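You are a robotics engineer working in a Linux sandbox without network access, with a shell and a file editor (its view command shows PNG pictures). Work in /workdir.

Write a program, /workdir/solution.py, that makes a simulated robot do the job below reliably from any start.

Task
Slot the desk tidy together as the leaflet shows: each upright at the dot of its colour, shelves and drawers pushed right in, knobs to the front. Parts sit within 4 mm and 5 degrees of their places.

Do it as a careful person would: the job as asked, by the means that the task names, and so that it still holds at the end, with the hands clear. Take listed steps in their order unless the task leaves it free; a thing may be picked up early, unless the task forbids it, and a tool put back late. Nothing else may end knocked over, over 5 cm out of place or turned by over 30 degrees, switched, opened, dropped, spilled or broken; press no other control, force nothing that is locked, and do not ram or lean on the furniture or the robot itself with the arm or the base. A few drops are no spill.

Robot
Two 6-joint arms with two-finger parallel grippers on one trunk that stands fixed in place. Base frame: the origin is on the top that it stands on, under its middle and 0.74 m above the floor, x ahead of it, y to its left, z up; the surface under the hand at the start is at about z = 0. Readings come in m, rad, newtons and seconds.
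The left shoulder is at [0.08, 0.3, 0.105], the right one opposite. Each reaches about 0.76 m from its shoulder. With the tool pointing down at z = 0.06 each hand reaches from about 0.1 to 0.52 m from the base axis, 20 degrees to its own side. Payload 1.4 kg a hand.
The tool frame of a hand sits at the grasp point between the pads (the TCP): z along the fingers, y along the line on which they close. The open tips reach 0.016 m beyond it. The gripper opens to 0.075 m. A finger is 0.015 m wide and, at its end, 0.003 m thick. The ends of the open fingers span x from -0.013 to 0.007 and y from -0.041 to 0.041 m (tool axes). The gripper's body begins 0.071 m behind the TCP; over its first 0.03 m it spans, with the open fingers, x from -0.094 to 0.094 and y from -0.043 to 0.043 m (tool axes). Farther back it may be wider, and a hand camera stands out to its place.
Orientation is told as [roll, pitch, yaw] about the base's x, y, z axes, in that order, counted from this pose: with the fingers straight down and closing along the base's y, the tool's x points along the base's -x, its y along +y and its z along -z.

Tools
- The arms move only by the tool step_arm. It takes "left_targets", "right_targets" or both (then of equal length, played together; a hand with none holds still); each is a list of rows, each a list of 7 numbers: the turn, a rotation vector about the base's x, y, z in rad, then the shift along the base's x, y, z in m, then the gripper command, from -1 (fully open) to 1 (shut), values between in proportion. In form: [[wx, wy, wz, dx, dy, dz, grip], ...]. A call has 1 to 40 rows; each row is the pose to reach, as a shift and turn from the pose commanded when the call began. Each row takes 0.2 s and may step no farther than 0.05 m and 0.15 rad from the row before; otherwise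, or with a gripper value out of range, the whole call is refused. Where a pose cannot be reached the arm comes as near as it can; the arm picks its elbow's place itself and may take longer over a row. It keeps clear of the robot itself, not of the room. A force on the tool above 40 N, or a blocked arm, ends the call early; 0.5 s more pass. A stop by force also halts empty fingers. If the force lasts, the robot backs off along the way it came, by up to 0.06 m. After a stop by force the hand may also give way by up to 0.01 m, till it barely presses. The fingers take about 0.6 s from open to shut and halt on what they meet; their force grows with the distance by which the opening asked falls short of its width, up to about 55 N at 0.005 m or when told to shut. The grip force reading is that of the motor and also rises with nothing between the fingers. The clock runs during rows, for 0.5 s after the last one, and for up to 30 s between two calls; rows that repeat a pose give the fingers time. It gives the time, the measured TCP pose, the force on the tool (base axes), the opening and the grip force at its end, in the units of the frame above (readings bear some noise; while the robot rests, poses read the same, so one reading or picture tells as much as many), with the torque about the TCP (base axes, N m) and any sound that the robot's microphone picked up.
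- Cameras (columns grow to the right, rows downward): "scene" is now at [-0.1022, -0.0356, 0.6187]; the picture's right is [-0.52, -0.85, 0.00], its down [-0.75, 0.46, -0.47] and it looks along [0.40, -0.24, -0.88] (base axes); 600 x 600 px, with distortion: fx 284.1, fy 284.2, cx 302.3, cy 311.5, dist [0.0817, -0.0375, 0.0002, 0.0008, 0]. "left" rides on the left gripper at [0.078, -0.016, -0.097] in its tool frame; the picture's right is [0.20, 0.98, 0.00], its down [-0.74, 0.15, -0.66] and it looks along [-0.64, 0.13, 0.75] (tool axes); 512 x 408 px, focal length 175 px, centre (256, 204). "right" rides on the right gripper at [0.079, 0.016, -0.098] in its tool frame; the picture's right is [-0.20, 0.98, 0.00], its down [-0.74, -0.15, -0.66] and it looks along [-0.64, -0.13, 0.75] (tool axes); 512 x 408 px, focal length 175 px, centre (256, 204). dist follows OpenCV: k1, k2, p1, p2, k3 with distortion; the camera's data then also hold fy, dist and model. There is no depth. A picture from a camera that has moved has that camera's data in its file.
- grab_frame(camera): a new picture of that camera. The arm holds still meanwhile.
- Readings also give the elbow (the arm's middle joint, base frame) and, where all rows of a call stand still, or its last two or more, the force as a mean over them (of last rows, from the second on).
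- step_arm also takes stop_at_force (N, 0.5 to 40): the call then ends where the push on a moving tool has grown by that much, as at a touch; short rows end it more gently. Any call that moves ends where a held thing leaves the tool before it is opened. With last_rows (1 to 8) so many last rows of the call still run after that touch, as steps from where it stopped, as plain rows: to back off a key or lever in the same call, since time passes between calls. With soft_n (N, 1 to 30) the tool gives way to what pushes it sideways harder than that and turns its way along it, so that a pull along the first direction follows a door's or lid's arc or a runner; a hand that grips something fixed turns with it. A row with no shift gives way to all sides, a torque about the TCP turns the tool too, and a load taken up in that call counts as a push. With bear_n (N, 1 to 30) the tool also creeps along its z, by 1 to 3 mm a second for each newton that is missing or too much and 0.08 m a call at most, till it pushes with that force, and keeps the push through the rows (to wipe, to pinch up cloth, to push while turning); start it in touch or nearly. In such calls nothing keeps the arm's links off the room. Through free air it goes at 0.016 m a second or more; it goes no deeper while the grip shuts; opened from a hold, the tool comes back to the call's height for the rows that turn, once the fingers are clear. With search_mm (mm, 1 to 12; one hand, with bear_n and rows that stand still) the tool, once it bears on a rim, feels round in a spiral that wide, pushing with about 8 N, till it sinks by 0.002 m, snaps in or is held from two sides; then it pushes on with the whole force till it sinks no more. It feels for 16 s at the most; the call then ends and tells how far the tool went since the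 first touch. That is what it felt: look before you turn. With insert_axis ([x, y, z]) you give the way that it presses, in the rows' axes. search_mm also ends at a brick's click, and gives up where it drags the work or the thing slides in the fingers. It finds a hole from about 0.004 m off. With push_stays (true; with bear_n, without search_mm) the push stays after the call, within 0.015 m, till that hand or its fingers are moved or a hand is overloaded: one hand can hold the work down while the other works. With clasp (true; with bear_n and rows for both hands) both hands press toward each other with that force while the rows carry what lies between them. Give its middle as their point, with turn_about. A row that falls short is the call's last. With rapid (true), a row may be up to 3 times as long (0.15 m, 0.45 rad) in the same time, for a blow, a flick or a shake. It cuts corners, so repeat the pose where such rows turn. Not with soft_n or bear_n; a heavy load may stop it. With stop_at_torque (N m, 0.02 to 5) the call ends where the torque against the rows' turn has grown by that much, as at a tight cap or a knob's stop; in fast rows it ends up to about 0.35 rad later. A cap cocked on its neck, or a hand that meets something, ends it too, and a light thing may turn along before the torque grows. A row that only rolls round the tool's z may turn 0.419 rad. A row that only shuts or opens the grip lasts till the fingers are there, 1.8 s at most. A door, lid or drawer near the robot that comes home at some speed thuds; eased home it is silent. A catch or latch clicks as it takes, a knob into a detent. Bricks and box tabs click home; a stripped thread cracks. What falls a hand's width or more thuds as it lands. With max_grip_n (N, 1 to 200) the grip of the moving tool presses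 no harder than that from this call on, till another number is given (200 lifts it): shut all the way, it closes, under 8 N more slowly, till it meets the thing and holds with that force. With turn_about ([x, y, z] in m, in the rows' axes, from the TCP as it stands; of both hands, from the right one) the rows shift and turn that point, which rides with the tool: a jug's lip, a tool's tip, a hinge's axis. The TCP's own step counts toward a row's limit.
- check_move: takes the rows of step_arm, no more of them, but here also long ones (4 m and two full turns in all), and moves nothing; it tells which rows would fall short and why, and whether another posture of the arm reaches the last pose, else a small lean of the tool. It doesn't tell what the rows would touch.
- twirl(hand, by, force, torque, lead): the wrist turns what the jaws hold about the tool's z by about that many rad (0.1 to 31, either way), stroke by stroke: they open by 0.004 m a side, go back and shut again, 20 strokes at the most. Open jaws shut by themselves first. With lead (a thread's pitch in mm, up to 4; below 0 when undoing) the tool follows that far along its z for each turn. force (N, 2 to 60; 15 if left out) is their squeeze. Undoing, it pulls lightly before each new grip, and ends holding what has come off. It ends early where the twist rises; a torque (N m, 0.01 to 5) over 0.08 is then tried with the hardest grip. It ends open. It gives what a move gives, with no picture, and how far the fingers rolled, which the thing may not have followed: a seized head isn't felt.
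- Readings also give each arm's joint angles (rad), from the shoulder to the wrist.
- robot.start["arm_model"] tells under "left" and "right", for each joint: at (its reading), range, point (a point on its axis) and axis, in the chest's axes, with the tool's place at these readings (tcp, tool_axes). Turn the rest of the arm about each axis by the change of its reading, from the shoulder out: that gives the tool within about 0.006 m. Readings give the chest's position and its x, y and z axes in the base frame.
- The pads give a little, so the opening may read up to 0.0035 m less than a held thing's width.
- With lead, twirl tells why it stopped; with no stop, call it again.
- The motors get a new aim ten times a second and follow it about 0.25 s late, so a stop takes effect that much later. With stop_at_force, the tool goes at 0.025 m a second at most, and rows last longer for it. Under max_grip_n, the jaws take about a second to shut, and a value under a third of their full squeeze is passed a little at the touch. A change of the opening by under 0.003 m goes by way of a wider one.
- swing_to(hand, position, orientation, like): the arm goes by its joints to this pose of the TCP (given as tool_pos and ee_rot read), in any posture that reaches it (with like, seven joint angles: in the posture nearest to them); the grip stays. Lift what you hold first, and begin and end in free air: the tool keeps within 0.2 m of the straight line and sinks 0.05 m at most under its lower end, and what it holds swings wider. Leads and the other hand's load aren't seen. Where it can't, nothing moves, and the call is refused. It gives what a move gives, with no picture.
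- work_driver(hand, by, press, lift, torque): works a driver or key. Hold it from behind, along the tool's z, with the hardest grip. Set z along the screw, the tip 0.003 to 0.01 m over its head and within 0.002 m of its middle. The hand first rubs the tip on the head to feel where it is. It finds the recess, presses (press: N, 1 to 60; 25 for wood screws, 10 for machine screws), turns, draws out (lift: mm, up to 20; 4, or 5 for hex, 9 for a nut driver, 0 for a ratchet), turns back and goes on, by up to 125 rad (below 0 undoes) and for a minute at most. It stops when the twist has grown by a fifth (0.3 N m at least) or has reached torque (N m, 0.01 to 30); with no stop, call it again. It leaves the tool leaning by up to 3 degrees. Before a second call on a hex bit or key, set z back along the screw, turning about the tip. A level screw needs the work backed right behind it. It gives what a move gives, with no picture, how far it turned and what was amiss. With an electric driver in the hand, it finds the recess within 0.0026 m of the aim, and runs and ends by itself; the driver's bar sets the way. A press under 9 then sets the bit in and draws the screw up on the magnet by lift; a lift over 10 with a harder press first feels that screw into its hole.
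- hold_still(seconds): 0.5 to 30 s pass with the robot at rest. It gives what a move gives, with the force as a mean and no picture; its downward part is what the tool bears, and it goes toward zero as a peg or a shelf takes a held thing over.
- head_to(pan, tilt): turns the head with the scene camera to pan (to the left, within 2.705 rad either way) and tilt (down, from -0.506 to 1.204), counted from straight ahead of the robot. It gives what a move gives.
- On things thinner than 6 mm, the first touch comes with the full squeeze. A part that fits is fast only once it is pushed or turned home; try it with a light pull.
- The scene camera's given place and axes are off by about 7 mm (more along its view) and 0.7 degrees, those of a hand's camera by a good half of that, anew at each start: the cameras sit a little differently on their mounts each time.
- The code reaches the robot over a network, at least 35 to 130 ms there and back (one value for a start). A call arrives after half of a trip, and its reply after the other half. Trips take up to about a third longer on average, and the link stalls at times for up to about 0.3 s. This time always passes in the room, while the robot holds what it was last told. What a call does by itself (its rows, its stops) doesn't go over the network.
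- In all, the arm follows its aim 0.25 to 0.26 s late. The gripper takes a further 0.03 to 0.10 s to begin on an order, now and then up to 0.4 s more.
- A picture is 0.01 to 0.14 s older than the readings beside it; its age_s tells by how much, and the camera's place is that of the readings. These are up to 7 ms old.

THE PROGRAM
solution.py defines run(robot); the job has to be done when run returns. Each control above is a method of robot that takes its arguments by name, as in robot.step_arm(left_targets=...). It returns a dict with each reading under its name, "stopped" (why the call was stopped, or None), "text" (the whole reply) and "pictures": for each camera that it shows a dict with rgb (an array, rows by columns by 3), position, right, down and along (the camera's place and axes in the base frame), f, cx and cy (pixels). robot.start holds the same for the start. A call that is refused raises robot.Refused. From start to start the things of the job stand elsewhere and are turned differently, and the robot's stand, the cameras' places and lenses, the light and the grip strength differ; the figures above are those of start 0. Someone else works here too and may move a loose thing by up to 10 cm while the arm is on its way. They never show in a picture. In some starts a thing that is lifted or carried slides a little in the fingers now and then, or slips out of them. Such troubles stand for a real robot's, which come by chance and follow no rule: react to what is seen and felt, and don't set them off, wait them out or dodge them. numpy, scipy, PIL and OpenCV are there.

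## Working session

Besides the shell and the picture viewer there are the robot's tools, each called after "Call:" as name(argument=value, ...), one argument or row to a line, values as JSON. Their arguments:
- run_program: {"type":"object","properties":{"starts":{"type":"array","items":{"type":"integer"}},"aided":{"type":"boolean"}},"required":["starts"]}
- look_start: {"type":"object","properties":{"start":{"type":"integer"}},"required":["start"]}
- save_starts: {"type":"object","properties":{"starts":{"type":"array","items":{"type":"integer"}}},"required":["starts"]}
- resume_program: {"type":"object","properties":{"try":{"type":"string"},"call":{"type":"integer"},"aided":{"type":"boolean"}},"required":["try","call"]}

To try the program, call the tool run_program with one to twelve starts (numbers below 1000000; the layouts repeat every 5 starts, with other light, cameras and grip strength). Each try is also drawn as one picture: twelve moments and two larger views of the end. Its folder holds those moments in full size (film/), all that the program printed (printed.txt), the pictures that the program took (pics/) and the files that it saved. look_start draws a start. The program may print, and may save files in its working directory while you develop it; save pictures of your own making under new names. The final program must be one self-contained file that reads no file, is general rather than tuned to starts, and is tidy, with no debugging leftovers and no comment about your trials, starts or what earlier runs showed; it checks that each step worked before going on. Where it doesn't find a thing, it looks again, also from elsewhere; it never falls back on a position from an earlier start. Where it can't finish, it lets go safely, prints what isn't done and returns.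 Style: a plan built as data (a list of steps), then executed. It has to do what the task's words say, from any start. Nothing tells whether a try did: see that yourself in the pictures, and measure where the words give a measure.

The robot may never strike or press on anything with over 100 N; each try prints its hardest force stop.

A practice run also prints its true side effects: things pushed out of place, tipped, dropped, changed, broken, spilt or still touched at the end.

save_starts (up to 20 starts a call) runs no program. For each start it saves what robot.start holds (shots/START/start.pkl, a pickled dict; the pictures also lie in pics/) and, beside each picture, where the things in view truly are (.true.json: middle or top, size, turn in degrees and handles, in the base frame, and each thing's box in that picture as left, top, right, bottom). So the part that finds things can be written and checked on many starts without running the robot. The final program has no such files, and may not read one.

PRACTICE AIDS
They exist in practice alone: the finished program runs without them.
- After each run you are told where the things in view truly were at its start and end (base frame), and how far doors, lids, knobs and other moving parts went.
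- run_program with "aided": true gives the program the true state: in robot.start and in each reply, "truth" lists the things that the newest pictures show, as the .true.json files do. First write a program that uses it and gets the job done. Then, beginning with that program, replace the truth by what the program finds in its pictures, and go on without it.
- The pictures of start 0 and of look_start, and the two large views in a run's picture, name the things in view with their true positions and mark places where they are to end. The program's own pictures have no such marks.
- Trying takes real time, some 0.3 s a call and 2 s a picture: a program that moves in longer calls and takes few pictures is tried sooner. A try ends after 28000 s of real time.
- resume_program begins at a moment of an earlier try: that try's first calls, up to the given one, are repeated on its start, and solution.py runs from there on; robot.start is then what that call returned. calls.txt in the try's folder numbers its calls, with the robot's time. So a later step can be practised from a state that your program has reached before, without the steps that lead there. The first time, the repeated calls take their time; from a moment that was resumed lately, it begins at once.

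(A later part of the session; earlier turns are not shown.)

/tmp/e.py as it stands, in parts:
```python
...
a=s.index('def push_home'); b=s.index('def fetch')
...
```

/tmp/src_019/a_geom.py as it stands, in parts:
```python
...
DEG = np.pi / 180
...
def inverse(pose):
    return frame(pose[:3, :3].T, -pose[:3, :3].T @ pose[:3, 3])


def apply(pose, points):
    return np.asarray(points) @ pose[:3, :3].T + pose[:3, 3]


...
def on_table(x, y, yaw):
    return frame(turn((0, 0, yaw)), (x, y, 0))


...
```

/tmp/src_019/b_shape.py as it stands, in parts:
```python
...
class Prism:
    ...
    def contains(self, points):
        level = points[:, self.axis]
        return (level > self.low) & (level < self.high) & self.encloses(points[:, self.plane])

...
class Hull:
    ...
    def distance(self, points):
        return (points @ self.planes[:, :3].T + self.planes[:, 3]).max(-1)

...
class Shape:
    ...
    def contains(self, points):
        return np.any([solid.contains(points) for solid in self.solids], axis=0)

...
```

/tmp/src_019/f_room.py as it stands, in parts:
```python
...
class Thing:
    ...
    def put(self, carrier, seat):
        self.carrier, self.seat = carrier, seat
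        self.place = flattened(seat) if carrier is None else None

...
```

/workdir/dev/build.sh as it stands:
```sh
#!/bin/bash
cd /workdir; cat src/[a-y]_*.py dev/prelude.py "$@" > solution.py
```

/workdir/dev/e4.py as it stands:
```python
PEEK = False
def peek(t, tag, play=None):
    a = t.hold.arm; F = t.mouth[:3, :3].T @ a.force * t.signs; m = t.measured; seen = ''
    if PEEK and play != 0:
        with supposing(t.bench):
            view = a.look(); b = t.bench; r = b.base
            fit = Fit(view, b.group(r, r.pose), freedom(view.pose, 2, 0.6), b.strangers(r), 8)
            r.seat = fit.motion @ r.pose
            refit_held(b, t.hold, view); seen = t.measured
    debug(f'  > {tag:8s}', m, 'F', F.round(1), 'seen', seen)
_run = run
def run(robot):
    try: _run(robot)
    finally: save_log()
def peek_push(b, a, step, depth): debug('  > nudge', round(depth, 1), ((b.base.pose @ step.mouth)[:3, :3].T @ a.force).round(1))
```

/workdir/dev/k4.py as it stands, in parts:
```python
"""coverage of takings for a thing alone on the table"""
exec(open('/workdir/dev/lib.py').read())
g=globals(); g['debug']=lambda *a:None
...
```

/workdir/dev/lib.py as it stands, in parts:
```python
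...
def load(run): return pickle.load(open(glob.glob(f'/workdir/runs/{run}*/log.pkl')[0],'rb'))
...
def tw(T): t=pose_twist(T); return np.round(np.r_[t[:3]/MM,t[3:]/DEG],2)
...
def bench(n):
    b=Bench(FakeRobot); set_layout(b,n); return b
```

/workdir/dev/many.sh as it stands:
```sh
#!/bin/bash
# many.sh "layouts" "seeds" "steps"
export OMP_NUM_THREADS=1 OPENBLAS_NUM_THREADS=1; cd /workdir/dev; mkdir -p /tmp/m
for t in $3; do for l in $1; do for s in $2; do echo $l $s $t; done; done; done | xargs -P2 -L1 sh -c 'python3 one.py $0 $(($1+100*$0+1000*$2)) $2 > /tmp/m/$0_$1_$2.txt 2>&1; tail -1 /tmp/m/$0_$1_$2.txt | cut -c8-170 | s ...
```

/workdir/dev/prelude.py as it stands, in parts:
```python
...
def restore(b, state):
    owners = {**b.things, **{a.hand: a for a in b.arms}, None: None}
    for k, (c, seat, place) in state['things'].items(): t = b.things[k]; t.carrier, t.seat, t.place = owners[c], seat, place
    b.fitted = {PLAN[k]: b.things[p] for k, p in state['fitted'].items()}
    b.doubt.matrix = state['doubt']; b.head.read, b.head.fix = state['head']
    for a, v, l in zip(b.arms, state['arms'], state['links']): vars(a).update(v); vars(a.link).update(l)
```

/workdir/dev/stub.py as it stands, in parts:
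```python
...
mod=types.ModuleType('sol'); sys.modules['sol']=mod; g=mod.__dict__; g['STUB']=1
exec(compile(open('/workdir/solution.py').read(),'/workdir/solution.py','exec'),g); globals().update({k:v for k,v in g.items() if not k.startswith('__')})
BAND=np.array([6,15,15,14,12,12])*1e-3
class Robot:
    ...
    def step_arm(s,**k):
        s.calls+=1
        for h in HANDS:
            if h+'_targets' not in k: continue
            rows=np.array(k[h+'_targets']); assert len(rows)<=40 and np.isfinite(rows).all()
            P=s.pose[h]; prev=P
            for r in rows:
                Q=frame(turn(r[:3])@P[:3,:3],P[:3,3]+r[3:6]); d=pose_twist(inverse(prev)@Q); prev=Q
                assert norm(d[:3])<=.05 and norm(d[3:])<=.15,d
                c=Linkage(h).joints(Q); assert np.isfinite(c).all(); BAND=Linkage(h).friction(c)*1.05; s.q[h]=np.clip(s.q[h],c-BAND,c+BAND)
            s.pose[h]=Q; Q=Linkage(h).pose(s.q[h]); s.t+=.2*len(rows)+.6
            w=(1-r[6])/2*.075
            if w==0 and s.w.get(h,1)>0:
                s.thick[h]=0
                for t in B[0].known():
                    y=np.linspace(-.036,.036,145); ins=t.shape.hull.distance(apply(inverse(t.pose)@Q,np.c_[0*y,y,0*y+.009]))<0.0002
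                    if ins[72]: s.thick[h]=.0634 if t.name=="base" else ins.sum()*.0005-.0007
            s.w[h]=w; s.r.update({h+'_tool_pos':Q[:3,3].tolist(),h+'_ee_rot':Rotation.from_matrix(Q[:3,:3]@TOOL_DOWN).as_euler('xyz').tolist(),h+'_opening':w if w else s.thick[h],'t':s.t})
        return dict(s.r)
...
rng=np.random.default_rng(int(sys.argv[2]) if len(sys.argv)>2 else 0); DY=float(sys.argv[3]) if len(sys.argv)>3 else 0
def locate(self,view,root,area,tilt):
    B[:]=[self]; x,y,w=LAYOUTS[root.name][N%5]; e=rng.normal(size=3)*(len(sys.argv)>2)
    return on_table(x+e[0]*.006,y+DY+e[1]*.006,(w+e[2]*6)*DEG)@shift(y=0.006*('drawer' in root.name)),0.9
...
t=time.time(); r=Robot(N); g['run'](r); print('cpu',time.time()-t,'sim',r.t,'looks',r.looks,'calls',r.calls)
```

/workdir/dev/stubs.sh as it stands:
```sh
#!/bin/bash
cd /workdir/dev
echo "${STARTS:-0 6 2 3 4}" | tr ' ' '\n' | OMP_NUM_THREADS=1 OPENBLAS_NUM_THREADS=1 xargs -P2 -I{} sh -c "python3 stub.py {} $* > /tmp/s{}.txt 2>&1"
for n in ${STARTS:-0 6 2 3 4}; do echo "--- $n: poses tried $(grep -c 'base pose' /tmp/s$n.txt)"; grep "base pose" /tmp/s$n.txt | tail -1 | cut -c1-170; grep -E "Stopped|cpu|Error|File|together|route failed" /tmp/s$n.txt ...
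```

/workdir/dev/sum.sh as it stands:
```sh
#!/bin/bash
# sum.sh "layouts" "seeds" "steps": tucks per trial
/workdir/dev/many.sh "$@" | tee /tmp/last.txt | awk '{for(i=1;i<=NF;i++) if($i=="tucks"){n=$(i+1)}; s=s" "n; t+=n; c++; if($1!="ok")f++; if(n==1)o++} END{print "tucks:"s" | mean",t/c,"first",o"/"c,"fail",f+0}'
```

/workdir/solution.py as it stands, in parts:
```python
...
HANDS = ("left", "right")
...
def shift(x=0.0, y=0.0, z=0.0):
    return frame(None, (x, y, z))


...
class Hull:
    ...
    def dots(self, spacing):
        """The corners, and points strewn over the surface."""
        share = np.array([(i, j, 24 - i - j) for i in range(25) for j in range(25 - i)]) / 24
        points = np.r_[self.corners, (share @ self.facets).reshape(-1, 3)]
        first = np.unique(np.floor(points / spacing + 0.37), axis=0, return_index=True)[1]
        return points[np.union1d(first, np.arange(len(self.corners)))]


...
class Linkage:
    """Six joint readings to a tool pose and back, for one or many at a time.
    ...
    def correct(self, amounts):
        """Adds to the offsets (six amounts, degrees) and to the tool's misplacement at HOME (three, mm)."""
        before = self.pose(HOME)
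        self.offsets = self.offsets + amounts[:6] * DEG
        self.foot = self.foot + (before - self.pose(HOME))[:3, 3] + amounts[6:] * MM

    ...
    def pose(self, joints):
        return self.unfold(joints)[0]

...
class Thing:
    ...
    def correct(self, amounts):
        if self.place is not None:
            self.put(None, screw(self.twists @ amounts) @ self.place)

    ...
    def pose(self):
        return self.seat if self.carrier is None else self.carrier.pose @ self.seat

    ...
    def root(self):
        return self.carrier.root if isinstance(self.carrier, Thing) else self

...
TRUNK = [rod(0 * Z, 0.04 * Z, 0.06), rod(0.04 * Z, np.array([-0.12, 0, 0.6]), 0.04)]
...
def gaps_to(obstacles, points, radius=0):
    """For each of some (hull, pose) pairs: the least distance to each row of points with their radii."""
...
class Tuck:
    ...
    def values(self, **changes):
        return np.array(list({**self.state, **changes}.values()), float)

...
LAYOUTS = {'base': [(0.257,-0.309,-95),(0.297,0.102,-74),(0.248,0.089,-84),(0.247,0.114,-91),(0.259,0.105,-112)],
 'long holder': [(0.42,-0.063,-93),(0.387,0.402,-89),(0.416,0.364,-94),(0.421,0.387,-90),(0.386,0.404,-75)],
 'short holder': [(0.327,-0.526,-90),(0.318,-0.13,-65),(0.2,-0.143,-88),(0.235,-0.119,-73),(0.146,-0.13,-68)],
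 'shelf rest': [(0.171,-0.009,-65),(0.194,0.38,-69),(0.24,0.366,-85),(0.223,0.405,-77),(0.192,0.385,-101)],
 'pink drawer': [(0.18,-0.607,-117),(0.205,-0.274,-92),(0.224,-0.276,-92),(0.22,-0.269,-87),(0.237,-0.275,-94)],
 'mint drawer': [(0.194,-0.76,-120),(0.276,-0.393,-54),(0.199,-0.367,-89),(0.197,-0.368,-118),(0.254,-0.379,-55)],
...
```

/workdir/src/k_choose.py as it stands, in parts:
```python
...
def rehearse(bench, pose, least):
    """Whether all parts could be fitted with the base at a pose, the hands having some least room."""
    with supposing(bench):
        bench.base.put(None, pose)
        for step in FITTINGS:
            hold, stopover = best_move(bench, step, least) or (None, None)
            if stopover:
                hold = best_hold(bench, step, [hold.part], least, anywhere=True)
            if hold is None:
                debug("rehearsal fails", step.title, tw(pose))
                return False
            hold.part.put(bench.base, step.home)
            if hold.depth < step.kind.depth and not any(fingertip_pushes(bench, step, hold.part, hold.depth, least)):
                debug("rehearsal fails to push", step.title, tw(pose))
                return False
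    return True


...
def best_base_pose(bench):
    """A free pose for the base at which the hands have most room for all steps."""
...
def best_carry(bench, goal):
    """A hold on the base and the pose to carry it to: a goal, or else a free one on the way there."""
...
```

```bash
cd /workdir; python3 - <<'E'
s=open('dev/stub.py').read()
old=s[s.index("                    y=np.linspace(-.036"):s.index("            s.w[h]=w;")]
new='''                    y=np.arange(-s.w[h]/2,s.w[h]/2,.0002); ins=t.shape.contains(apply(inverse(t.pose)@Q,np.c_[0*y,y,0*y+(.0125 if t.name=='base' else .009)]))
                    if 'shelf' in t.name and t.name!='shelf rest': ins=np.any([t.shape.contains(apply(inverse(t.pose)@Q,np.c_[0*y,y,0*y+z])) for z in (.006,.009,.013)],0)
                    if ins.any() and t.name not in ('long holder','short holder','shelf rest'): s.thick[h]=max(s.thick[h],np.ptp(y[ins])-.0005)
'''
s=s.replace(old,new).replace("s.w.get(h,1)>0:","s.w.setdefault(h,.075)>0:")
open('dev/stub.py','w').write(s)
E
dev/build.sh dev/e4.py; dev/stubs.sh; cat dev/one.py; sed -n 1,140p dev/phys.py
```

```text
--- 0: poses tried 2
  59.6 base pose [310.  215.    0.    0.    0.  -52.5] 0.286 0.029 [0.2  0.21 0.22 0.23 0.23 0.2  0.22 0.22 0.25 0.25 0.25 0.25 0.23]
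Stopped: the green upright is not between the fingers. Not done: stand the green upright at its dot; stand the blue upright at its dot; slot the panda
cpu 17.368509531021118 sim 348.1999999999999 looks 48 calls 134
--- 6: poses tried 1
  36.0 base pose [325. 155.   0.   0.   0. -45.] 0.137 0.015 [0.15 0.23 0.23 0.23 0.23 0.1  0.14 0.09 0.13 0.1  0.1  0.25 0.25]
The desk tidy is together.
cpu 28.169421911239624 sim 1213.4000000000024 looks 154 calls 434
--- 2: poses tried 1
  36.6 base pose [325.  95.   0.   0.   0. -75.] 0.139 0.017 [0.12 0.22 0.15 0.23 0.23 0.08 0.16 0.2  0.21 0.21 0.11 0.1  0.22]
 125.0 route failed 0.025 [[0.01 0.01]] [112, 352] [ 1.45 -0.44  2.23  1.17  2.43  1.34] [1.38 0.42 1.46 0.58 2.38 0.88]
The desk tidy is together.
cpu 33.62616014480591 sim 1249.0000000000027 looks 159 calls 447
--- 3: poses tried 1
  36.2 base pose [310.  140.    0.    0.    0.  -67.5] 0.16 0.027 [0.1  0.22 0.11 0.23 0.23 0.1  0.18 0.23 0.24 0.25 0.11 0.1  0.25]
The desk tidy is together.
cpu 34.96514821052551 sim 1238.8000000000022 looks 159 calls 452
--- 4: poses tried 1
  37.6 base pose [310.  80.   0.   0.   0. -30.] 0.131 0.023 [0.2  0.23 0.1  0.21 0.18 0.22 0.25 0.08 0.08 0.08 0.16 0.25 0.25]
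The desk tidy is together.
cpu 27.579909801483154 sim 1101.2000000000012 looks 159 calls 421
"""python3 one.py LAYOUT SEED FIRST [LAST]: some steps in my contact model, the earlier ones taken as done"""
exec(open('/workdir/dev/phys.py').read())
def base_pose(n):
    f=f'/tmp/basepose{n}.pkl'
    if not os.path.exists(f):
        class F: start=pickle.load(open(f'/workdir/shots/{n}/start.pkl','rb'))
        b=Bench(F); set_layout(b,n%5); pickle.dump(best_base_pose(b),open(f,'wb'))
    return pickle.load(open(f,'rb'))
def trial(n,seed,first,last,mu=None):
    T=layout(n); e=np.random.default_rng(seed).normal(size=3); T['base'].put(None,base_pose(n)@on_table(e[0]*.003,e[1]*.003,e[2]*1.5*DEG)); done={}
    for st in PLAN[2:first]:
        p=[p for p in st.parts if p not in done][0]; done[p]=st.home; T[p].put(T['base'],st.home)
    busy={'base',*done,*[p for st in PLAN[first:last+1] for p in st.parts]}; busy|={T[p].root.name for p in busy}
    busy|={k for k,t in T.items() if t.root.name in busy}
    r=Robot(n,seed,{k:t.pose for k,t in T.items()},PARKED,mu,[k for k in T if k not in busy],[p for p in done if 'WELD' in os.environ or first>7]); b=Bench(r); R[:]=[r]
    for k,t in T.items():
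        if t.carrier is None: b.stand(b.things[k],t.pose,2)
        else: b.things[k].put(b.things[t.carrier.name],t.seat)
    for a in b.arms:
        a.link.offsets=r.off[a.hand]+r.rng.normal(size=6)*.25*DEG; a.calibrated=True; i=b.doubt.span[a]; b.doubt.matrix[i,i]=.3**2
    for st in PLAN[2:first]: b.fitted[st]=b.things[[p for p in done if done[p] is st.home][0]]
    i=b.doubt.span[b.head]; b.doubt.matrix[i,i]*=.01
    B0=r.true('base'); note=''; t0=time.time(); COUNT[:]=[0]
    try:
        for st in PLAN[first:last+1]: debug('STEP',st.title); st.action(b,st)
    except Trouble as t: note=str(t)
    E=errors(r,PLAN[:last+1]); worst=max(E.values(),key=lambda v:max(v[0]/4,v[1]/5)); d=tw(inverse(B0)@r.true('base'))
    ok=(worst[0]<3 and worst[1]<4 or 'QUICK' in os.environ) and not note
    print(f'RESULT {"ok  " if ok else "FAIL"} layout {n} seed {seed} step {first} mu {r.mu:.2f} tucks {COUNT[0]} worst {worst} base {d[[0,1,5]].round(0)} sim {r.t:.0f} cpu {time.time()-t0:.0f} {note}',flush=True)
    return r,b
R=[]; COUNT=[0]
def peek(t,tag,play=None):
    r=R[0]; M=r.true('base')@t.step.mouth@t.corner; p=t.hold.part; w=pose_twist(inverse(M)@r.true(p.name)@t.kind.end@t.corner); COUNT[0]+=tag=='hover'
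    C=[f"{o.split()[0]}@{(apply(inverse(M),x)*t.signs/MM).round(0)}{(F@M[:3,:3]*t.signs).round(1)}" for o,x,F in sorted(r.contacts(p.name),key=lambda c:-norm(c[2]))[:3]]
    debug(f'  > {tag:8s}',t.measured.round(1),'true',np.r_[w[:3]*t.signs/MM,w[3:]/t.turn_signs].round(1),*C)
def peek_push(b,a,step,depth):
    r=R[0]; M=r.true('base')@step.mouth; p=min([p for p in step.parts],key=lambda p:norm((inverse(M)@r.true(p)@step.kind.end)[:2,3])); w=tw(inverse(M)@r.true(p)@step.kind.end)
    C=[f"{o.split()[0]}@{(apply(inverse(M),x)/MM).round(0)}{(F@M[:3,:3]).round(1)}" for o,x,F in sorted(r.contacts(p,'?'),key=lambda c:-norm(c[2]))[:4]]
    debug('  > nudge',round(depth,1),'true',w.round(1),*C)
def depth_in_picture(b,view,st):
    p=b.fitted[st]; return .8,st.depth_of(inverse(view.world['base'])@view.world[p.name])+np.random.default_rng(view.noise).normal()*.5
g['depth_in_picture']=depth_in_picture; g['leaflet_zones']=lambda v:[leaflet_zone(-1,1)]
BIAS=np.random.default_rng(int(sys.argv[2])+7).normal(size=3)*float(os.environ.get('BIAS',0))+(0,0,float(os.environ.get('WB',0)))
Tuck.mouth=property(lambda t:t.bench.base.pose@t.step.mouth@t.corner@at(*BIAS))
if os.environ.get('QUICK'):
    g['push_home']=lambda *a:None; Bench.stand_back=lambda b:None
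if os.environ.get('VAR'): exec(open(os.environ['VAR']).read(),g)
g['peek_push']=peek_push; g['peek']=peek; g['trace']=lambda a:NOW.__setitem__(0,a.reply['t']); g['again']=lambda *a:False
if __name__=='__main__':
    a=list(map(int,sys.argv[1:])); trial(a[0],a[1],a[2],a[-1])
"""My own rough contact model of the arms and the kit, with a stand-in for the picture fits."""
import sys,pickle,time,types,glob,os
import mujoco
mod=types.ModuleType('sol'); sys.modules['sol']=mod; g=mod.__dict__; g['STUB']=1
for f in sorted(glob.glob(os.environ.get('SRC','/workdir/src')+'/[a-y]_*.py'))+['/workdir/dev/prelude.py']: exec(compile(open(f).read(),f,'exec'),g)
globals().update({k:v for k,v in g.items() if not k.startswith('__')})
def S(v): return ' '.join('%.7g'%x for x in np.ravel(v))
def quat(R): q=Rotation.from_matrix(R[:3,:3]).as_quat(); return np.r_[q[3],q[:3]]
CELLS={'upright':[(-60,60,0,20),(-60,60,20,134),(-60,21.7,134,150),(28.3,60,134,150)],'board':[(-200,200,0,20),(-200,200,20,200)],
 'rail':[(-200,200,14,40),(-200,200,40,80)]+[(a,b,0,14) for a,b in zip((-200,-96.5,-36.5,36.5,96.5),(-96.5,-36.5,36.5,96.5,200))],
 'panel':[(-50,50,-1,62),(-50,0,62,80),(0,50,62,80)]}
def pieces(name,shape):
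    solids=shape.solids
    if name=='long holder':
        solids=[block(-125,125,-55,55,0,5)]+[block(-125,125,a,b,5,20) for a,b in ((-55,-39.6),(-32.4,-3.6),(3.6,32.4),(39.6,55))]
        solids+=[block(*sorted((s*h,s*125)),y-3.6,y+3.6,5,20) for y,h in ((-36,35.6),(0,111.6),(36,80.6)) for s in (1,-1)]
    if name=='short holder':
        e=[-80]+[x+s for x in (-57,-19,19,57) for s in (-5.1,5.1)]+[80]
        solids=[block(-80,80,-50,50,0,5),block(-80,80,-50,-36.6,5,20),block(-80,80,30.6,50,5,20)]+[block(a,b,-36.6,30.6,5,20) for a,b in zip(e[::2],e[1::2])]
    cells=CELLS.get(name.split()[-1],[(-999,999,-999,999)])
    for p in solids:
        for a,b,c,d in cells:
            o=band(p.corner/MM,0,a+1e-4,b-1e-4)
            if len(o)>2: o=band(o,1,c+1e-4,d-1e-4)
            if len(o)<3: continue
            o=np.array(o)
            if abs(np.sum(o[:,0]*np.roll(o[:,1],-1)-o[:,1]*np.roll(o[:,0],-1)))<1: continue
            o=o.round(2)*MM; o=o[ConvexHull(o).vertices]
            V=np.r_[p.lift(o,p.low),p.lift(o,p.high)]
            if name=='lemon panel': V[:,0]*=34.72/35
            if name in SHELVES: V[:,0]*=28.25/28.5
            yield V
class Robot:
    class Refused(Exception): pass
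    def __init__(s,n,seed,poses,joints=None,mu=None,frozen=(),welded=()):
        s.rng=r=np.random.default_rng(seed); s.mu=mu=mu or r.uniform(.35,.8)
        s.start=pickle.load(open(f'/workdir/shots/{n}/start.pkl','rb')); s.r=dict(s.start); s.t=0; s.calls=s.looks=0; s.peak=0; s.hook=None
        s.link={h:Linkage(h) for h in HANDS}
        P={h:frame(Rotation.from_euler('xyz',s.r[h+'_ee_rot']).as_matrix()@TOOL_DOWN,s.r[h+'_tool_pos']) for h in HANDS}
        s.mount={h:inverse(P[h])@View(s.start['pictures'][h]).read for h in HANDS}
        s.mount_err={h:twist_pose(r.normal(size=6)*np.repeat((.4*MM,.1*DEG),3)) for h in HANDS}
        s.off={h:r.normal(size=6)*np.array((.7,.7,.7,1.8,1.8,1.8))*DEG for h in HANDS}
        s.kit=g['_kit'](); assets=[]; body=[]; act=[]; eq=[]
        def geom(V,extra):
            lo,hi=V.min(0),V.max(0)
            if len(V)==8 and np.allclose(np.minimum(abs(V-lo),abs(V-hi)),0,atol=1e-6): return f'<geom type="box" pos="{S((lo+hi)/2)}" size="{S((hi-lo)/2)}" {extra}/>'
            assets.append(f'<mesh name="m{len(assets)}" vertex="{S(V)}"/>'); return f'<geom type="mesh" mesh="m{len(assets)-1}" {extra}/>'
        extra=''
        for name,T in sorted(poses.items(),key=lambda e:e[0]=='base'):
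            G=''.join(geom(V,f'density="600" friction="{mu} .005 .0001" contype="{4 if name in frozen else 1}" conaffinity="{3 if name in frozen else 7}"') for V in pieces(name,s.kit[name].shape))
            k=name.split()[-1]; k='shelf' if name in SHELVES else k
            box=dict(upright=(-4.5,4.5,-48,42,20,148),board=(-101,101,-3,3,20,124),rail=(-111,111,-3,3,14,67),panel=(-35,35,-3,3,0,74),shelf=(-28.25,28.25,-45,45,0,6),drawer=(-24.5,24.5,-44,44,0,35),base=(-31.75,31.75,-36,30,5,20)).get(k)
            if box: G+=geom(grid(box[:2],box[2:4],box[4:])*MM,'mass="0" contype="8" conaffinity="0"')
            if name in welded: T=inverse(poses['base'])@T; extra+=f'<body name="{name}" pos="{S(T[:3,3])}" quat="{S(quat(T))}">{G}</body>'; continue
            body.append(f'<body name="{name}" pos="{S(T[:3,3])}" quat="{S(quat(T))}">{"" if name in frozen else "<freejoint/>"}{G}{extra*(name=="base")}</body>')
        for h in HANDS:
            L=s.link[h]; sd=L.side; s.fr=getattr(s,'fr',{}); s.fr[h]=r.uniform(.87,1.15,6); fr=FRICTION*STIFFNESS; gc=r.uniform(.93,.98)
            spec=[(L.foot,(0,0,0),(0,0,-sd),.5,(0,0,0)),((.02,0,0),(0,0,0),Y,1.2,(0,0,.13)),((0,0,UPPER_ARM),(0,-np.pi/2,0),Y,.9,FOREARM/2),(FOREARM,(0,-np.pi/2,0),Y,.35,(0,0,-.04)),
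                  ((0,0,-WRIST_DROP),(-sd*np.pi/2,0,0),(sd,0,0),.35,(0,0,-.02)),((0,0,0),(0,0,0),(0,0,sd),.5,(0,0,-.07))]
            x=''
            for k,(p,e,a,m,c) in enumerate(spec):
                x+=f'<body pos="{S(p)}" quat="{S(quat(turn(e)))}" gravcomp="{gc}"><inertial pos="{S(c)}" mass="{m}" diaginertia=".002 .002 .001"/><joint name="{h}{k}" axis="{S(a)}" armature="{.03 if k<3 else .004}" frictionloss="{fr[k]}" solimpfriction=".9999 .9999 .001" solreffriction=".004 1"/>'
                if k in (0,4,5): x+=f'<joint name="{h}b{k}" axis="{S(a)}" armature=".002" damping=".3" stiffness="{30 if k==0 else 3}" range="{S(np.array((-1,1))*(.06 if k==0 else .2)*DEG)}" solreflimit=".006 1"/>'
                act.append(f'<position name="{h}{k}" joint="{h}{k}" kp="{STIFFNESS[k]}" kv="{5 if k<3 else 1.5}"/>')
            lumps=gripper_lumps(0); C='contype="2" conaffinity="5" mass="0"'
            x+=f'<body name="{h}" pos="{S(TOOL_DOWN@TOOL_FROM_WRIST)}" quat="{S(quat(TOOL_DOWN))}">'+''.join(geom(V,C) for V in lumps[6:])
            for i,side in enumerate((-1,1)):
                x+=f'<body name="{h}f{i}" gravcomp="1"><inertial pos="0 0 -.03" mass=".05" diaginertia="1e-4 1e-4 1e-4"/><joint name="{h}f{i}" type="slide" axis="0 {side} 0" range="0 .0375" armature=".3"/>'
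                for V in lumps[3*i:3*i+3]:
                    V=V.copy(); V[:,1]=side*np.maximum(abs(V[:,1]),1.2*MM); x+=geom(V,C+' friction=".6 .005 .0001"')
                x+=f'<geom type="box" pos="0 {side*.0015} .007" size=".004 .0015 .009" mass="0" contype="0" conaffinity="8" priority="1" friction=".47 .005 .0001" solref=".005 1" solimp=".97 .99 .001"/></body>'
                act.append(f'<position name="{h}f{i}" joint="{h}f{i}" kp="22000" kv="250" forcerange="-55 55"/>')
            eq.append(f'<joint joint1="{h}f0" joint2="{h}f1" solref=".004 1" solimp=".999 .999 .001"/>')
            body.append(x+'</body>'*7)
        xml=f'''<mujoco><compiler angle="radian" boundmass="1e-5" boundinertia="1e-9"/><option timestep="0.002" integrator="implicitfast" cone="elliptic" impratio="300" tolerance="1e-6"><flag multiccd="enable"/></option>
        <default><geom solref=".004 1" solimp=".98 .995 .001"/></default><asset>{"".join(assets)}</asset>
        <worldbody><geom name="table" type="plane" size="2 2 .1" contype="4" conaffinity="3" priority="1" friction=".65 .005 .0001"/>{"".join(body)}</worldbody>
        <equality>{"".join(eq)}</equality><actuator>{"".join(act)}</actuator></mujoco>'''
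        s.m=m=mujoco.MjModel.from_xml_string(xml); s.d=d=mujoco.MjData(m); s.names=list(poses)
        s.qa={h:[m.joint(f'{h}{k}').qposadr[0] for k in range(6)] for h in HANDS}; s.fa={h:[m.joint(f'{h}f{k}').qposadr[0] for k in range(2)] for h in HANDS}
        s.ca={h:[m.actuator(f'{h}{k}').id for k in range(6)] for h in HANDS}; s.ga={h:[m.actuator(f'{h}f{k}').id for k in range(2)] for h in HANDS}
        s.cmd={}; s.w={}; s.aimw={}
        for h in HANDS:
            q=s.link[h].joints(P[h]) if joints is None else joints-s.off[h]
            s.cmd[h]=s.link[h].pose(q); d.qpos[s.qa[h]]=d.ctrl[s.ca[h]]=q+s.off[h]; d.qpos[s.fa[h]]=d.ctrl[s.ga[h]]=s.w[h]=s.aimw[h]=.0375
        s.tick(5); s.start=dict(s.reply()); s.start['pictures']={**s.start['pictures'],**{h:s.grab_frame(h)['pictures'][h] for h in HANDS}}
    def true(s,name): b=s.d.body(name); return frame(b.xmat.reshape(3,3),b.xpos)
    def place(s,name,T):
        a=s.m.jnt_qposadr[s.m.body(name).jntadr[0]]; s.d.qpos[a:a+7]=np.r_[T[:3,3],quat(T)]; mujoco.mj_forward(s.m,s.d)
    def contacts(s,name,skip=HANDS):
        out=[]; i=s.m.body(name).id; f=np.zeros(6)
        for k,c in enumerate(s.d.contact):
            a,b=s.m.geom_bodyid[c.geom]
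            if i in (a,b):
                o=s.m.body(a if b==i else b).name
                if o.startswith(skip): continue
                mujoco.mj_contactForce(s.m,s.d,k,f); F=c.frame.reshape(3,3).T@f[:3]*(1 if b==i else -1)
                if norm(F)>.02: out.append((o,c.pos.copy(),F))
        return out
    def tick(s,n=1):
        for _ in range(n):
            for h in HANDS:
                q=s.d.qpos[s.qa[h]]; wav=1+.18*np.sin(q*(311,423,387,251,277,199)+np.arange(6))
                s.m.dof_frictionloss[[s.m.joint(f'{h}{k}').dofadr[0] for k in range(6)]]=s.link[h].friction(q)*STIFFNESS*s.fr[h]*wav
            for _ in range(5):
                for h in HANDS: s.w[h]+=np.clip(s.aimw[h]-s.w[h],-.0013,.0013); s.d.ctrl[s.ga[h]]=s.w[h] if s.aimw[h]>0 or s.w[h]>0 else -.003
                mujoco.mj_step(s.m,s.d,10)
            s.t+=.1
            if s.hook: s.hook(s)
    def reply(s):
        for h in HANDS:
            q=s.d.qpos[s.qa[h]]; Q=s.link[h].pose(q-s.off[h]); J=s.link[h].twists(q); W=np.linalg.lstsq(J.T,-STIFFNESS*(s.d.ctrl[s.ca[h]]-q),rcond=1e-4)[0]
            s.r.update({h+'_tool_pos':Q[:3,3].tolist(),h+'_ee_rot':Rotation.from_matrix(Q[:3,:3]@TOOL_DOWN).as_euler('xyz').tolist(),h+'_opening':max(0,s.d.qpos[s.fa[h]].sum()-.0006*(s.aimw[h]==0)),h+'_contact_force':W[:3],'t':s.t,'stopped':None,'text':''})
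        return dict(s.r)
    def step_arm(s,**k):
        s.calls+=1; s.tick()
        H=[h for h in HANDS if h+'_targets' in k]; P=dict(s.cmd); n=len(k[H[0]+'_targets']); assert n<=40
        for i in range(n):
            Q={}
            for h in H:
                r=np.array(k[h+'_targets'][i]); Q[h]=frame(turn(r[:3])@P[h][:3,:3],P[h][:3,3]+r[3:6]); d=pose_twist(inverse(s.cmd[h])@Q[h])
                if not(norm(d[:3])<=.05 and norm(d[3:])<=.15): raise s.Refused('step')
                s.aimw[h]=(1-r[6])/2*.0375
            for share in (.5,1):
                for h in H:
                    c=s.link[h].joints(between(s.cmd[h],Q[h],share))
                    if np.isfinite(c).all(): s.d.ctrl[s.ca[h]]=np.clip(c,*JOINT_RANGE)+s.off[h]
                s.tick()
            s.cmd.update(Q)
        s.tick(5); return s.reply()
    def hold_still(s,seconds): s.tick(int(seconds*10)); return s.reply()
    def grab_frame(s,camera):
        s.looks+=1; p=dict(s.start['pictures'][camera])
        if camera!='scene':
            C=s.link[camera].pose(s.d.qpos[s.qa[camera]]-s.off[camera])@s.mount[camera]; p.update(position=C[:3,3],right=C[:3,0],down=C[:3,1],along=C[:3,2])
            p['true']=s.true(camera)@s.mount[camera]@s.mount_err[camera]
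        p['world']={k:s.true(k) for k in s.names}; p['noise']=s.rng.integers(1<<30)
        return {'pictures':{camera:p}}
    def head_to(s,**k): return s.reply()
_vi=View.__init__
```

```bash
cd /workdir; python3 - <<'E'
s=open('dev/stub.py').read()
s=s.replace("                    if 'shelf' in t.name and","                    if 'upright' in t.name: ins=t.shape.hull.distance(apply(inverse(t.pose)@Q,np.c_[0*y,y,0*y+.009]))<0\n                    if 'shelf' in t.name and")
open('dev/stub.py','w').write(s)
E
STARTS="0" dev/stubs.sh; cat > /tmp/k8.py <<'E'
exec(open('/workdir/dev/lib.py').read())
g=globals()
for run,lay in (('019_start16',1),('019_start25',0)):
    g['debug']=lambda *a:print(*a) if a[0] in('base pose','carry','rehearsal fails') else None
    b=bench(lay); restore(b,pickle.load(open(f'/workdir/runs/{run}/state1.pkl','rb')))
    if lay==0: b.base.put(None,on_table(.185,-.32,-94*DEG))
    t=time.time(); goal=best_base_pose(b); h,p=best_carry(b,goal); print(tw(h.grip.pose),h.grip.thickness,time.time()-t)
E
python3 /tmp/k8.py | cut -c1-170; BIAS=1.8 QUICK=1 dev/sum.sh "6 2 3 4" "1 2 3" "7"; grep -h "tucks [2-9]\|FAIL" /tmp/last.txt
```

```text
--- 0: poses tried 2
  59.6 base pose [310.  215.    0.    0.    0.  -52.5] 0.286 0.029 [0.2  0.21 0.22 0.23 0.23 0.2  0.22 0.22 0.25 0.25 0.25 0.25 0.23]
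The desk tidy is together.
cpu 37.13407492637634 sim 1245.4000000000021 looks 149 calls 430
base pose [310. 110.   0.   0.   0. -75.] 0.172 0.033 [0.1  0.22 0.23 0.23 0.25 0.09 0.17 0.13 0.14 0.13 0.16 0.12 0.2 ]
carry left 0.25 [310. 110.   0.   0.   0. -75.]
[   0.     -3.     24.    127.28 -127.28   -0.  ] 64 5.0920188426971436
base pose [325. 210.   0.   0.   0. -60.] 0.179 0.029 [0.22 0.21 0.22 0.23 0.23 0.2  0.25 0.22 0.25 0.25 0.23 0.21 0.25]
carry right 0.03 [ 295. -240.    0.    0.    0.  -60.]
[ -66.5    -3.     24.    119.27 -119.27   15.7 ] 51 5.638150453567505
tucks: 1 1 1 1 4 4 3 1 7 8 4 1 | mean 3 first 6/12 fail 1
ok layout 2 seed 7202 step 7 mu 0.61 tucks 4 worst (0.4, 0.1) base [-0. -0. -0.] sim 147 cpu 69 
ok layout 2 seed 7203 step 7 mu 0.51 tucks 4 worst (0.3, 0.0) base [0. -0. -0.] sim 161 cpu 89 
ok layout 3 seed 7301 step 7 mu 0.79 tucks 3 worst (0.2, 0.0) base [0. 0. -0.] sim 121 cpu 52 
ok layout 3 seed 7303 step 7 mu 0.69 tucks 7 worst (0.2, 0.1) base [-0. -0. -0.] sim 221 cpu 94 
FAIL layout 4 seed 7401 step 7 mu 0.61 tucks 8 worst (96.7, 98.8) base [-0. 0. -0.] sim 302 cpu 130 the panda rail does not go in
ok layout 4 seed 7402 step 7 mu 0.42 tucks 4 worst (0.4, 0.1) base [0. -0. 0.] sim 150 cpu 63 
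```

```bash
cd /workdir; for f in 2_7202_7 4_7401_7; do f=$(echo $f | awk -F_ '{print $1"_"($2%100)"_"$3}'); grep -E "== tuck|  > " /tmp/m/$f.txt | sed 's/\[ */[/g; s/ *\]/]/g; s/  */ /g' | cut -c1-190 | head -26; echo; done
```

```text
 22.9 == tuck panda rail 0 [1 1 1]
 31.9 > hover [-1.8 1.5 -25.2 -0.7 7.3 -0.1] true [-3.7 0.8 -24.6 -0.9 7.5 -0.3]
 36.3 > shake [-2.8 0.1 -8.2 0.4 8.5 0.2] true [-5. -0.3 -7.7 0.2 8.7 -0.1] blue@[-12. 1. 0.][-0. 0. -0.] yellow@[-11. -132. -0.][0. 0. 0.]
 39.5 > shake [-2.8 0.1 -6.8 0.1 8.2 0.2] true [-4.9 -0.2 -6.3 -0. 8.4 -0.1]
 41.1 > gate [-3.2 -0.3 -0.5 0.1 8.2 0.2] true [-5.5 -0.6 -0.1 -0. 8.3 -0.1] green@[-13. -59. 8.][0. 0.1 -0.] yellow@[-12. -132. 8.][0. 0. 0.] yellow@[-11. -132. -0.][0. 0. 0.]
 42.5 > touch [-2.8 0.1 -1.2 -0.1 7.9 0.1] true [-4.6 -0.5 -0.6 -0.2 8.2 0.1] red@[-6. -201. 0.][0.6 0. -0.9] red@[-6. -198. 0.][-0.3 0. -0.7] red@[-6. -195. -0.][-0.1 0. -0.3]
 46.1 > slide [4.6 -0.8 0.9 0.1 7.6 0.8] true [1.3 -0.3 1.6 0.3 8.5 0.8] yellow@[-6. -132. -0.][-0.2 0. -1.8] yellow@[-6. -135. -0.][-0.4 0. -1.] blue@[2. 1. -0.][-0.2 -0. -0.2]
 48.1 > untilt [3.8 -0.9 -0.7 -0.2 1.4 0.5] true [0.3 -0.5 0.5 0.1 2.2 0.4] yellow@[-6. -132. 0.][-0.2 0.1 -2.5] yellow@[-6. -135. 0.][-0.2 0.1 -1.9] yellow@[-6. -138. 0.][-0.3 0.1 -1.3]
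 50.5 > sink [3.9 -0.9 -0.1 -0. 1.6 0.5] true [0.4 -0.6 1.4 0.5 2.3 0.3] yellow@[-6. -132. 0.][0.7 0.2 -3.6] yellow@[-6. -135. 0.][-0.8 0.1 -1.5] blue@[0. 1. 0.][-0.1 -0. -0.1]
 52.9 > sink [3.8 -0.8 -0.2 -0.1 1.6 0.4] true [0.3 -0.5 1.6 0.6 2.3 0.3] yellow@[-6. -132. 0.][-0.2 0.1 -3.7] yellow@[-6. -135. 0.][-0.3 0.1 -1.3] blue@[0. 2. 0.][-0.1 -0. -0.]
 56.5 == tuck panda rail 1 [-1 -1 1]
 60.3 > hover [-3. -1.8 -20.6 -0.1 8. 0.] true [-1.9 -2.9 -21.3 -0.3 7.8 -0.2]
 64.7 > shake [-2.9 -2.7 -12.7 0.3 8.1 -0.1] true [-1.7 -3.6 -13.5 0. 7.9 -0.1] red@[-6. 1. -0.][0.1 0. -0.3]
 67.9 > shake [-3.6 -2.4 -12.1 0.6 8.7 0.1] true [-2.1 -3.1 -13.5 0.1 8.5 0.1] red@[-7. 1. -0.][0.3 0. -0.5] red@[-7. 1. -0.][0. 0. -0.6] yellow@[-6. -59. -0.][-0.1 0.1 -0.5]
 69.5 > gate [-4.6 -3.2 -10.8 1.3 9.4 0.2] true [-2.5 -3.7 -13.5 0.1 9.1 0.2] red@[-7. 1. -0.][0.5 0.2 -2.4] yellow@[-7. -60. -0.][0.4 0.2 -1.9]
 72.9 == tuck panda rail 2 [1 -1 1]
 80.3 > hover [-3.4 2. -20.3 0. 8.1 -0.1] true [-4.8 0.3 -20.4 -0.2 8.2 0.1]
 84.7 > shake [-2.7 1.1 -12.5 0.2 7.8 -0.1] true [-4.1 -0.7 -12.9 -0.1 7.9 0.1]
 87.9 > shake [-3.1 1.9 -9.4 0.3 7.6 -0.1] true [-4.4 -0.6 -10.4 -0.1 7.7 0.1]
 89.5 > gate [-2.3 1.1 -3.4 0.4 7.5 -0.1] true [-3.6 -1.4 -4.7 -0.1 7.6 0.1] red@[-11. -0. 3.][-0. 0. -0.]
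 90.9 > touch [-2.8 1.6 0.6 0.2 7.7 -0.1] true [-4.1 -0.9 -0.6 -0.2 7.9 0.1] blue@[-6. -193. -0.][0.1 0. -0.1] blue@[-6. -196. -0.][-0. 0. -0.1]
 94.5 > slide [7.7 -0.7 1.8 0.8 6.4 0.5] true [3.7 -4.2 0.1 0.3 7.2 0.2] red@[4. -3. -1.][-0.7 0.1 -0.6]
 96.5 > untilt [7.8 -0. 2.3 1.2 0.9 0.1] true [3.8 -3.6 0.4 0.6 1.5 -0.1] yellow@[4. -63. -0.][-0.3 -0.7 -2.5] yellow@[1. -62. 9.][-0.2 0.9 -0.5] red@[4. -8. 0.][-0.1 0. -0.]
 98.9 > sink [8.7 -0.6 2.4 1.1 0.8 0.1] true [4.8 -4.1 0.2 0.3 1.5 0.] yellow@[5. -63. -0.][-0.5 0.1 -3.6] red@[5. -2. 11.][-0.2 0. -0.1] blue@[0. -196. 8.][-0. 0.1 -0.1]
 101.3 > sink [8.7 -0.7 2.6 1.2 0.8 0.1] true [4.9 -4.1 -0. 0.1 1.5 0.] yellow@[5. -63. -0.][-0.5 0.2 -3.6] red@[5. -2. 11.][-0.2 0. 0.1] green@[0. -136. 9.][0. 0.1 -0.]
 103.7 > work in [7.8 -1.7 2.2 1. -0.3 0.] true [4.7 -4.5 -0.2 0. 0.3 -0.1] yellow@[5. -64. -0.][0. 0.1 -1.9] blue@[5. -197. -0.][0.1 0.2 -1.1] green@[5. -137. -0.][0. 0. -0.5]

 24.7 == tuck panda rail 0 [1 1 1]
 30.9 > hover [-2.8 -0.3 -19.8 0. 8. 0.1] true [-2. 0.6 -23.2 0.2 8.4 -0.1]
 35.3 > shake [-2.8 -0.4 -13.3 -0.1 8. 0.1] true [-2. 0.7 -16.6 0.1 8.3 -0.2]
 38.5 > shake [-2.8 0.3 -9.1 -0.2 8. 0.] true [-2. 1.1 -12.4 -0.1 8.3 -0.2]
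 40.1 > gate [-2.8 0. -3.2 -0.1 8. 0.1] true [-2. 0.9 -6.5 -0. 8.3 -0.2] red@[-6. -200. 2.][-0. -0. 0.] blue@[-6. -7. 2.][0. -0. 0.]
 41.5 > touch [-2.8 -0.5 0.1 -0.1 8. 0.1] true [-2. 0.3 -3.1 0.1 8.3 -0.2]
 45.1 > slide [4.2 -1.8 3.9 0.3 7.8 0.7] true [2.6 -1. 0.6 0.5 8.5 0.1] green@[3. -60. -0.][-0.1 0.1 -0.] blue@[3. 0. -0.][-0.1 0. -0.1] blue@[3. -3. -0.][-0.1 0. -0.1]
 47.1 > untilt [3.4 0.3 2.5 -0.5 1.7 -0.] true [2.2 0.9 0.3 0.1 2.5 -0.3] yellow@[3. -140. -0.][-0.3 -0.1 -2.5] yellow@[3. -137. -0.][0.1 -0.1 -1.4] yellow@[3. -134. -0.][0.2 -0. -0.3]
 49.5 > sink [2.6 0.2 2.8 -0.5 1.7 -0.2] true [1.4 0.7 1.1 0.5 2.5 -0.6] yellow@[3. -131. 0.][-0.1 -0. -1.8] yellow@[3. -134. 0.][0. -0. -1.4] yellow@[3. -137. -0.][0.1 -0. -1.]
 51.9 > sink [2.7 0.4 2.8 -0.5 1.7 -0.2] true [1.4 0.7 1.4 0.6 2.3 -0.6] yellow@[3. -131. 0.][0.6 -0. -2.5] yellow@[3. -134. 0.][0. -0. -1.8] yellow@[3. -137. -0.][-0.6 -0. -1.1]
 54.3 > work in [0.2 0.5 3.2 -0.3 0.2 -0.5] true [-0.3 0.7 2.1 0.9 0.8 -0.8] yellow@[2. -131. 0.][0. 0. -2.3] green@[1. -68. -0.][-0.2 -0. -0.1] yellow@[2. -134. 0.][0.1 -0. -0.2]
 56.7 > work in [-1.6 0.5 3.3 -0.4 0.1 -0.4] true [-0.3 0.9 2.3 1. 0.3 -0.7] yellow@[1. -131. 0.][0.1 0. -2.9] yellow@[1. -134. 0.][0.1 -0. -0.4] green@[1. -68. -0.][-0.2 -0. -0.1]
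 59.1 > work in [-1.8 0.7 3.3 -0.4 -0.1 -0.2] true [-0.3 0.8 2.6 1.1 0.1 -0.4] yellow@[0. -131. 0.][0.1 -0. -2.2] yellow@[1. -131. 0.][0.1 0. -2.2] blue@[-6. -8. 2.][0.1 -0. -0.]
 59.1 > check [-0.9 0.7 6.9 1.1 0.4 -0.4] true [-0.3 0.8 2.6 1.1 0.1 -0.4] yellow@[0. -131. 0.][0.1 -0. -2.2] yellow@[1. -131. 0.][0.1 0. -2.2] blue@[-6. -8. 2.][0.1 -0. -0.]
 61.5 > work in [-0.9 0.4 3.3 -0.6 -0.2 -0.4] true [-0.5 0.2 -0.1 -0. -0.6 -0.5] blue@[-6. -8. -0.][-0. -0. -1.] blue@[-6. -5. -0.][-0. -0. -0.6] red@[0. -198. -0.][0.1 -0. -0.5]
 63.9 > work in [-1.2 1.9 3.4 -0.7 -0.1 -0.2] true [-0.7 1.8 -0.1 -0.2 -0.3 -0.2] blue@[-7. -6. -0.][-0.1 -0.1 -1.7] green@[-6. -62. -0.][0.1 0. -0.1] green@[-6. -59. -0.][0.1 -0. 0.]
 66.3 > work in [-1.4 3.2 3.2 -0.5 -0.1 -0.2] true [-0.8 3.6 -0.2 -0. -0.4 -0.2] blue@[-7. -5. -0.][-0.1 0.6 -1.4] green@[-6. -67. 14.][-0.3 0.1 -0.9] blue@[-6. -5. 9.][-0.3 -0.7 -0.4]
 66.3 > check [-2.3 3.5 3.6 -0.2 -0.8 -0.4] true [-0.8 3.6 -0.2 -0. -0.4 -0.2] blue@[-7. -5. -0.][-0.1 0.6 -1.4] green@[-6. -67. 14.][-0.3 0.1 -0.9] blue@[-6. -5. 9.][-0.3 -0.7 -0.4]
 70.1 == tuck panda rail 1 [-1 -1 1]
 77.7 > hover [-2.7 -2.4 -19.5 -0.1 7.9 0.2] true [-4.7 -1.9 -23.5 0.1 7.7 0.]
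 82.1 > shake [-2.5 -2.2 -13. 0.1 8. -0.1] true [-4.5 -2.1 -17.4 0.2 7.8 -0.3]
 85.3 > shake [-2.6 -2.6 -8.8 0.2 8. -0.1] true [-5.1 -3.4 -13.9 0. 7.9 -0.3] red@[-7. 0. 0.][-0.2 -0. -0.3] red@[-7. 1. 0.][0.1 -0. -0.2]
 86.9 > gate [-2.5 -3. -7. 1.1 7.8 -0.1] true [-5.1 -3.4 -13.8 0.1 7.8 -0.5] red@[-7. 0. 0.][0.1 0. -1.9] red@[-7. 1. 0.][0. 0. -1.9] yellow@[-7. -59. 0.][0.2 0. -0.7]
 90.3 == tuck panda rail 2 [1 -1 1]
 97.5 > hover [-2.9 2. -20. 0.1 8. 0.1] true [-2.2 1.5 -24. -0.1 7.9 0.2]
 101.9 > shake [-2.9 1.8 -12.8 0.1 8. 0.1] true [-2.2 1.5 -17.3 -0. 7.9 0.2]
```

```bash
cd /workdir; python3 - <<'E'
s=open('dev/stub.py').read()
s=s.replace("                s.thick[h]=0\n","                s.thick[h]=0; Q0=Q; Q=B[0].arms[HANDS.index(h)].link.pose(s.q[h])\n")
s=s.replace("            s.w[h]=w; s.r.update","            Q=Linkage(h).pose(s.q[h]); s.w[h]=w; s.r.update")
s=s.replace("def locate(self","""def random_layout(dy):
    L={k:np.array(v,float) for k,v in LAYOUTS.items()}; kit=g['_kit'](); out={}
    for v in L.values(): v[0,1]+=.4
    cols=[Linkage(h).column for h in HANDS]+[(h,np.eye(4)) for h in TRUNK]
    def free(k,P,m):
        pts=apply(P,kit[k].shape.hull.dots(.01))[None]
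        return gaps_to(cols+[(kit[j].shape.hull,p) for j,p in out.items() if j!=k],pts).min()>m and pts[0,:,0].max()<.53
    for k,v in L.items():
        lo,hi=v[:,:2].min(0)-.012,v[:,:2].max(0)+.012
        for _ in range(999):
            x,y=rng.uniform(lo,hi); P=on_table(x,y+dy,rng.uniform(-122,-55)*DEG)
            if free(k,P,.015): break
        out[k]=P
    if rng.random()<.5:
        k=rng.choice(['base','pink drawer','mint drawer','purple drawer'])
        for _ in range(99):
            a=rng.uniform(0,6.28); d=rng.uniform(.04,.1); P=shift(d*np.cos(a),d*np.sin(a))@out[k]
            if free(k,P,.005): out[k]=P; print('moved',k); break
    print('layout',dy,{k:tw(p)[[0,1,5]].round().tolist() for k,p in out.items()}); return out
RANDOM=random_layout(DY) if 'RANDOM' in os.environ else None
def locate(self""").replace("import sys,pickle,time","import sys,pickle,time,os")
s=s.replace("    B[:]=[self]; x,y,w","""    if RANDOM and not B:
        for a in self.arms: a.link.correct(np.r_[rng.normal(size=6)*(.5,.5,.6,2.3,1.5,2.7),0,0,0])
    B[:]=[self]
    if RANDOM: return RANDOM[root.name],.9
    x,y,w""")
open('dev/stub.py','w').write(s)
E
sed -i "s/'RANDOM' in os.environ/'RND' in os.environ/" dev/stub.py
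cat > dev/rnd.sh <<'E'
#!/bin/bash
# rnd.sh first last : whole job, kinematic, on random layouts
export OMP_NUM_THREADS=1 OPENBLAS_NUM_THREADS=1 RND=1; mkdir -p /tmp/r; cd /workdir/dev; cp ../solution.py /tmp/r/solution.py; export SOL=/tmp/r/solution.py
for s in ${SEEDS:-$(seq $1 $2)}; do if [ $((s%4)) = 0 ]; then echo 0 $s -0.4; else echo 3 $s 0; fi; done | xargs -P${P:-2} -L1 sh -c 'python3 stub.py $0 $1 $2 > /tmp/r/$1.txt 2>&1'
E
chmod +x dev/rnd.sh; sed -i "s#open('/workdir/solution.py').read()#open(os.environ.get('SOL','/workdir/solution.py')).read()#" dev/stub.py; dev/build.sh dev/e4.py; dev/rnd.sh 0 3; for s in 0 1 2 3; do grep -E "^moved|^layout|Stopped|Trying|together|Error|cpu" /tmp/r/$s.txt | cut -c1-250; done; rm -rf /tmp/src_020; cp -r src /tmp/src_020
```

```text
layout -0.4 {'base': [282.0, -310.0, -119.0], 'long holder': [375.0, -1.0, -61.0], 'short holder': [326.0, -516.0, -122.0], 'shelf rest': [239.0, -44.0, -73.0], 'pink drawer': [182.0, -608.0, -86.0], 'mint drawer': [214.0, -781.0, -120.0], 'purple dr
Trying again to set the base down within reach: there is no place for the base at which the hands reach all parts.
Trying again to set the base down within reach: there is no place for the base at which the hands reach all parts.
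Stopped: there is no place for the base at which the hands reach all parts. Not done: set the base down within reach; stand the back board in the base; stand the red upright at its dot; stand the yellow upright at its dot; stand the green upright at 
cpu 61.30613946914673 sim 31.2 looks 3 calls 9
layout 0.0 {'base': [273.0, 124.0, -112.0], 'long holder': [430.0, 353.0, -94.0], 'short holder': [304.0, -135.0, -85.0], 'shelf rest': [201.0, 362.0, -95.0], 'pink drawer': [180.0, -212.0, -76.0], 'mint drawer': [265.0, -394.0, -68.0], 'purple drawe
The desk tidy is together.
cpu 32.27682065963745 sim 1167.4000000000026 looks 154 calls 428
moved pink drawer
layout 0.0 {'base': [254.0, 92.0, -67.0], 'long holder': [379.0, 380.0, -73.0], 'short holder': [173.0, -152.0, -104.0], 'shelf rest': [199.0, 396.0, -94.0], 'pink drawer': [298.0, -303.0, -63.0], 'mint drawer': [240.0, -389.0, -115.0], 'purple drawe
The desk tidy is together.
cpu 33.181583404541016 sim 1138.4000000000024 looks 154 calls 415
moved pink drawer
layout 0.0 {'base': [241.0, 89.0, -68.0], 'long holder': [408.0, 334.0, -93.0], 'short holder': [232.0, -147.0, -73.0], 'shelf rest': [199.0, 391.0, -73.0], 'pink drawer': [221.0, -337.0, -75.0], 'mint drawer': [222.0, -400.0, -78.0], 'purple drawer'
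The desk tidy is together.
cpu 28.757624864578247 sim 1095.4000000000015 looks 159 calls 427
```

```bash
cd /workdir; (nohup dev/rnd.sh 4 103 > /dev/null 2>&1 &)
```

```text
(no output)
```

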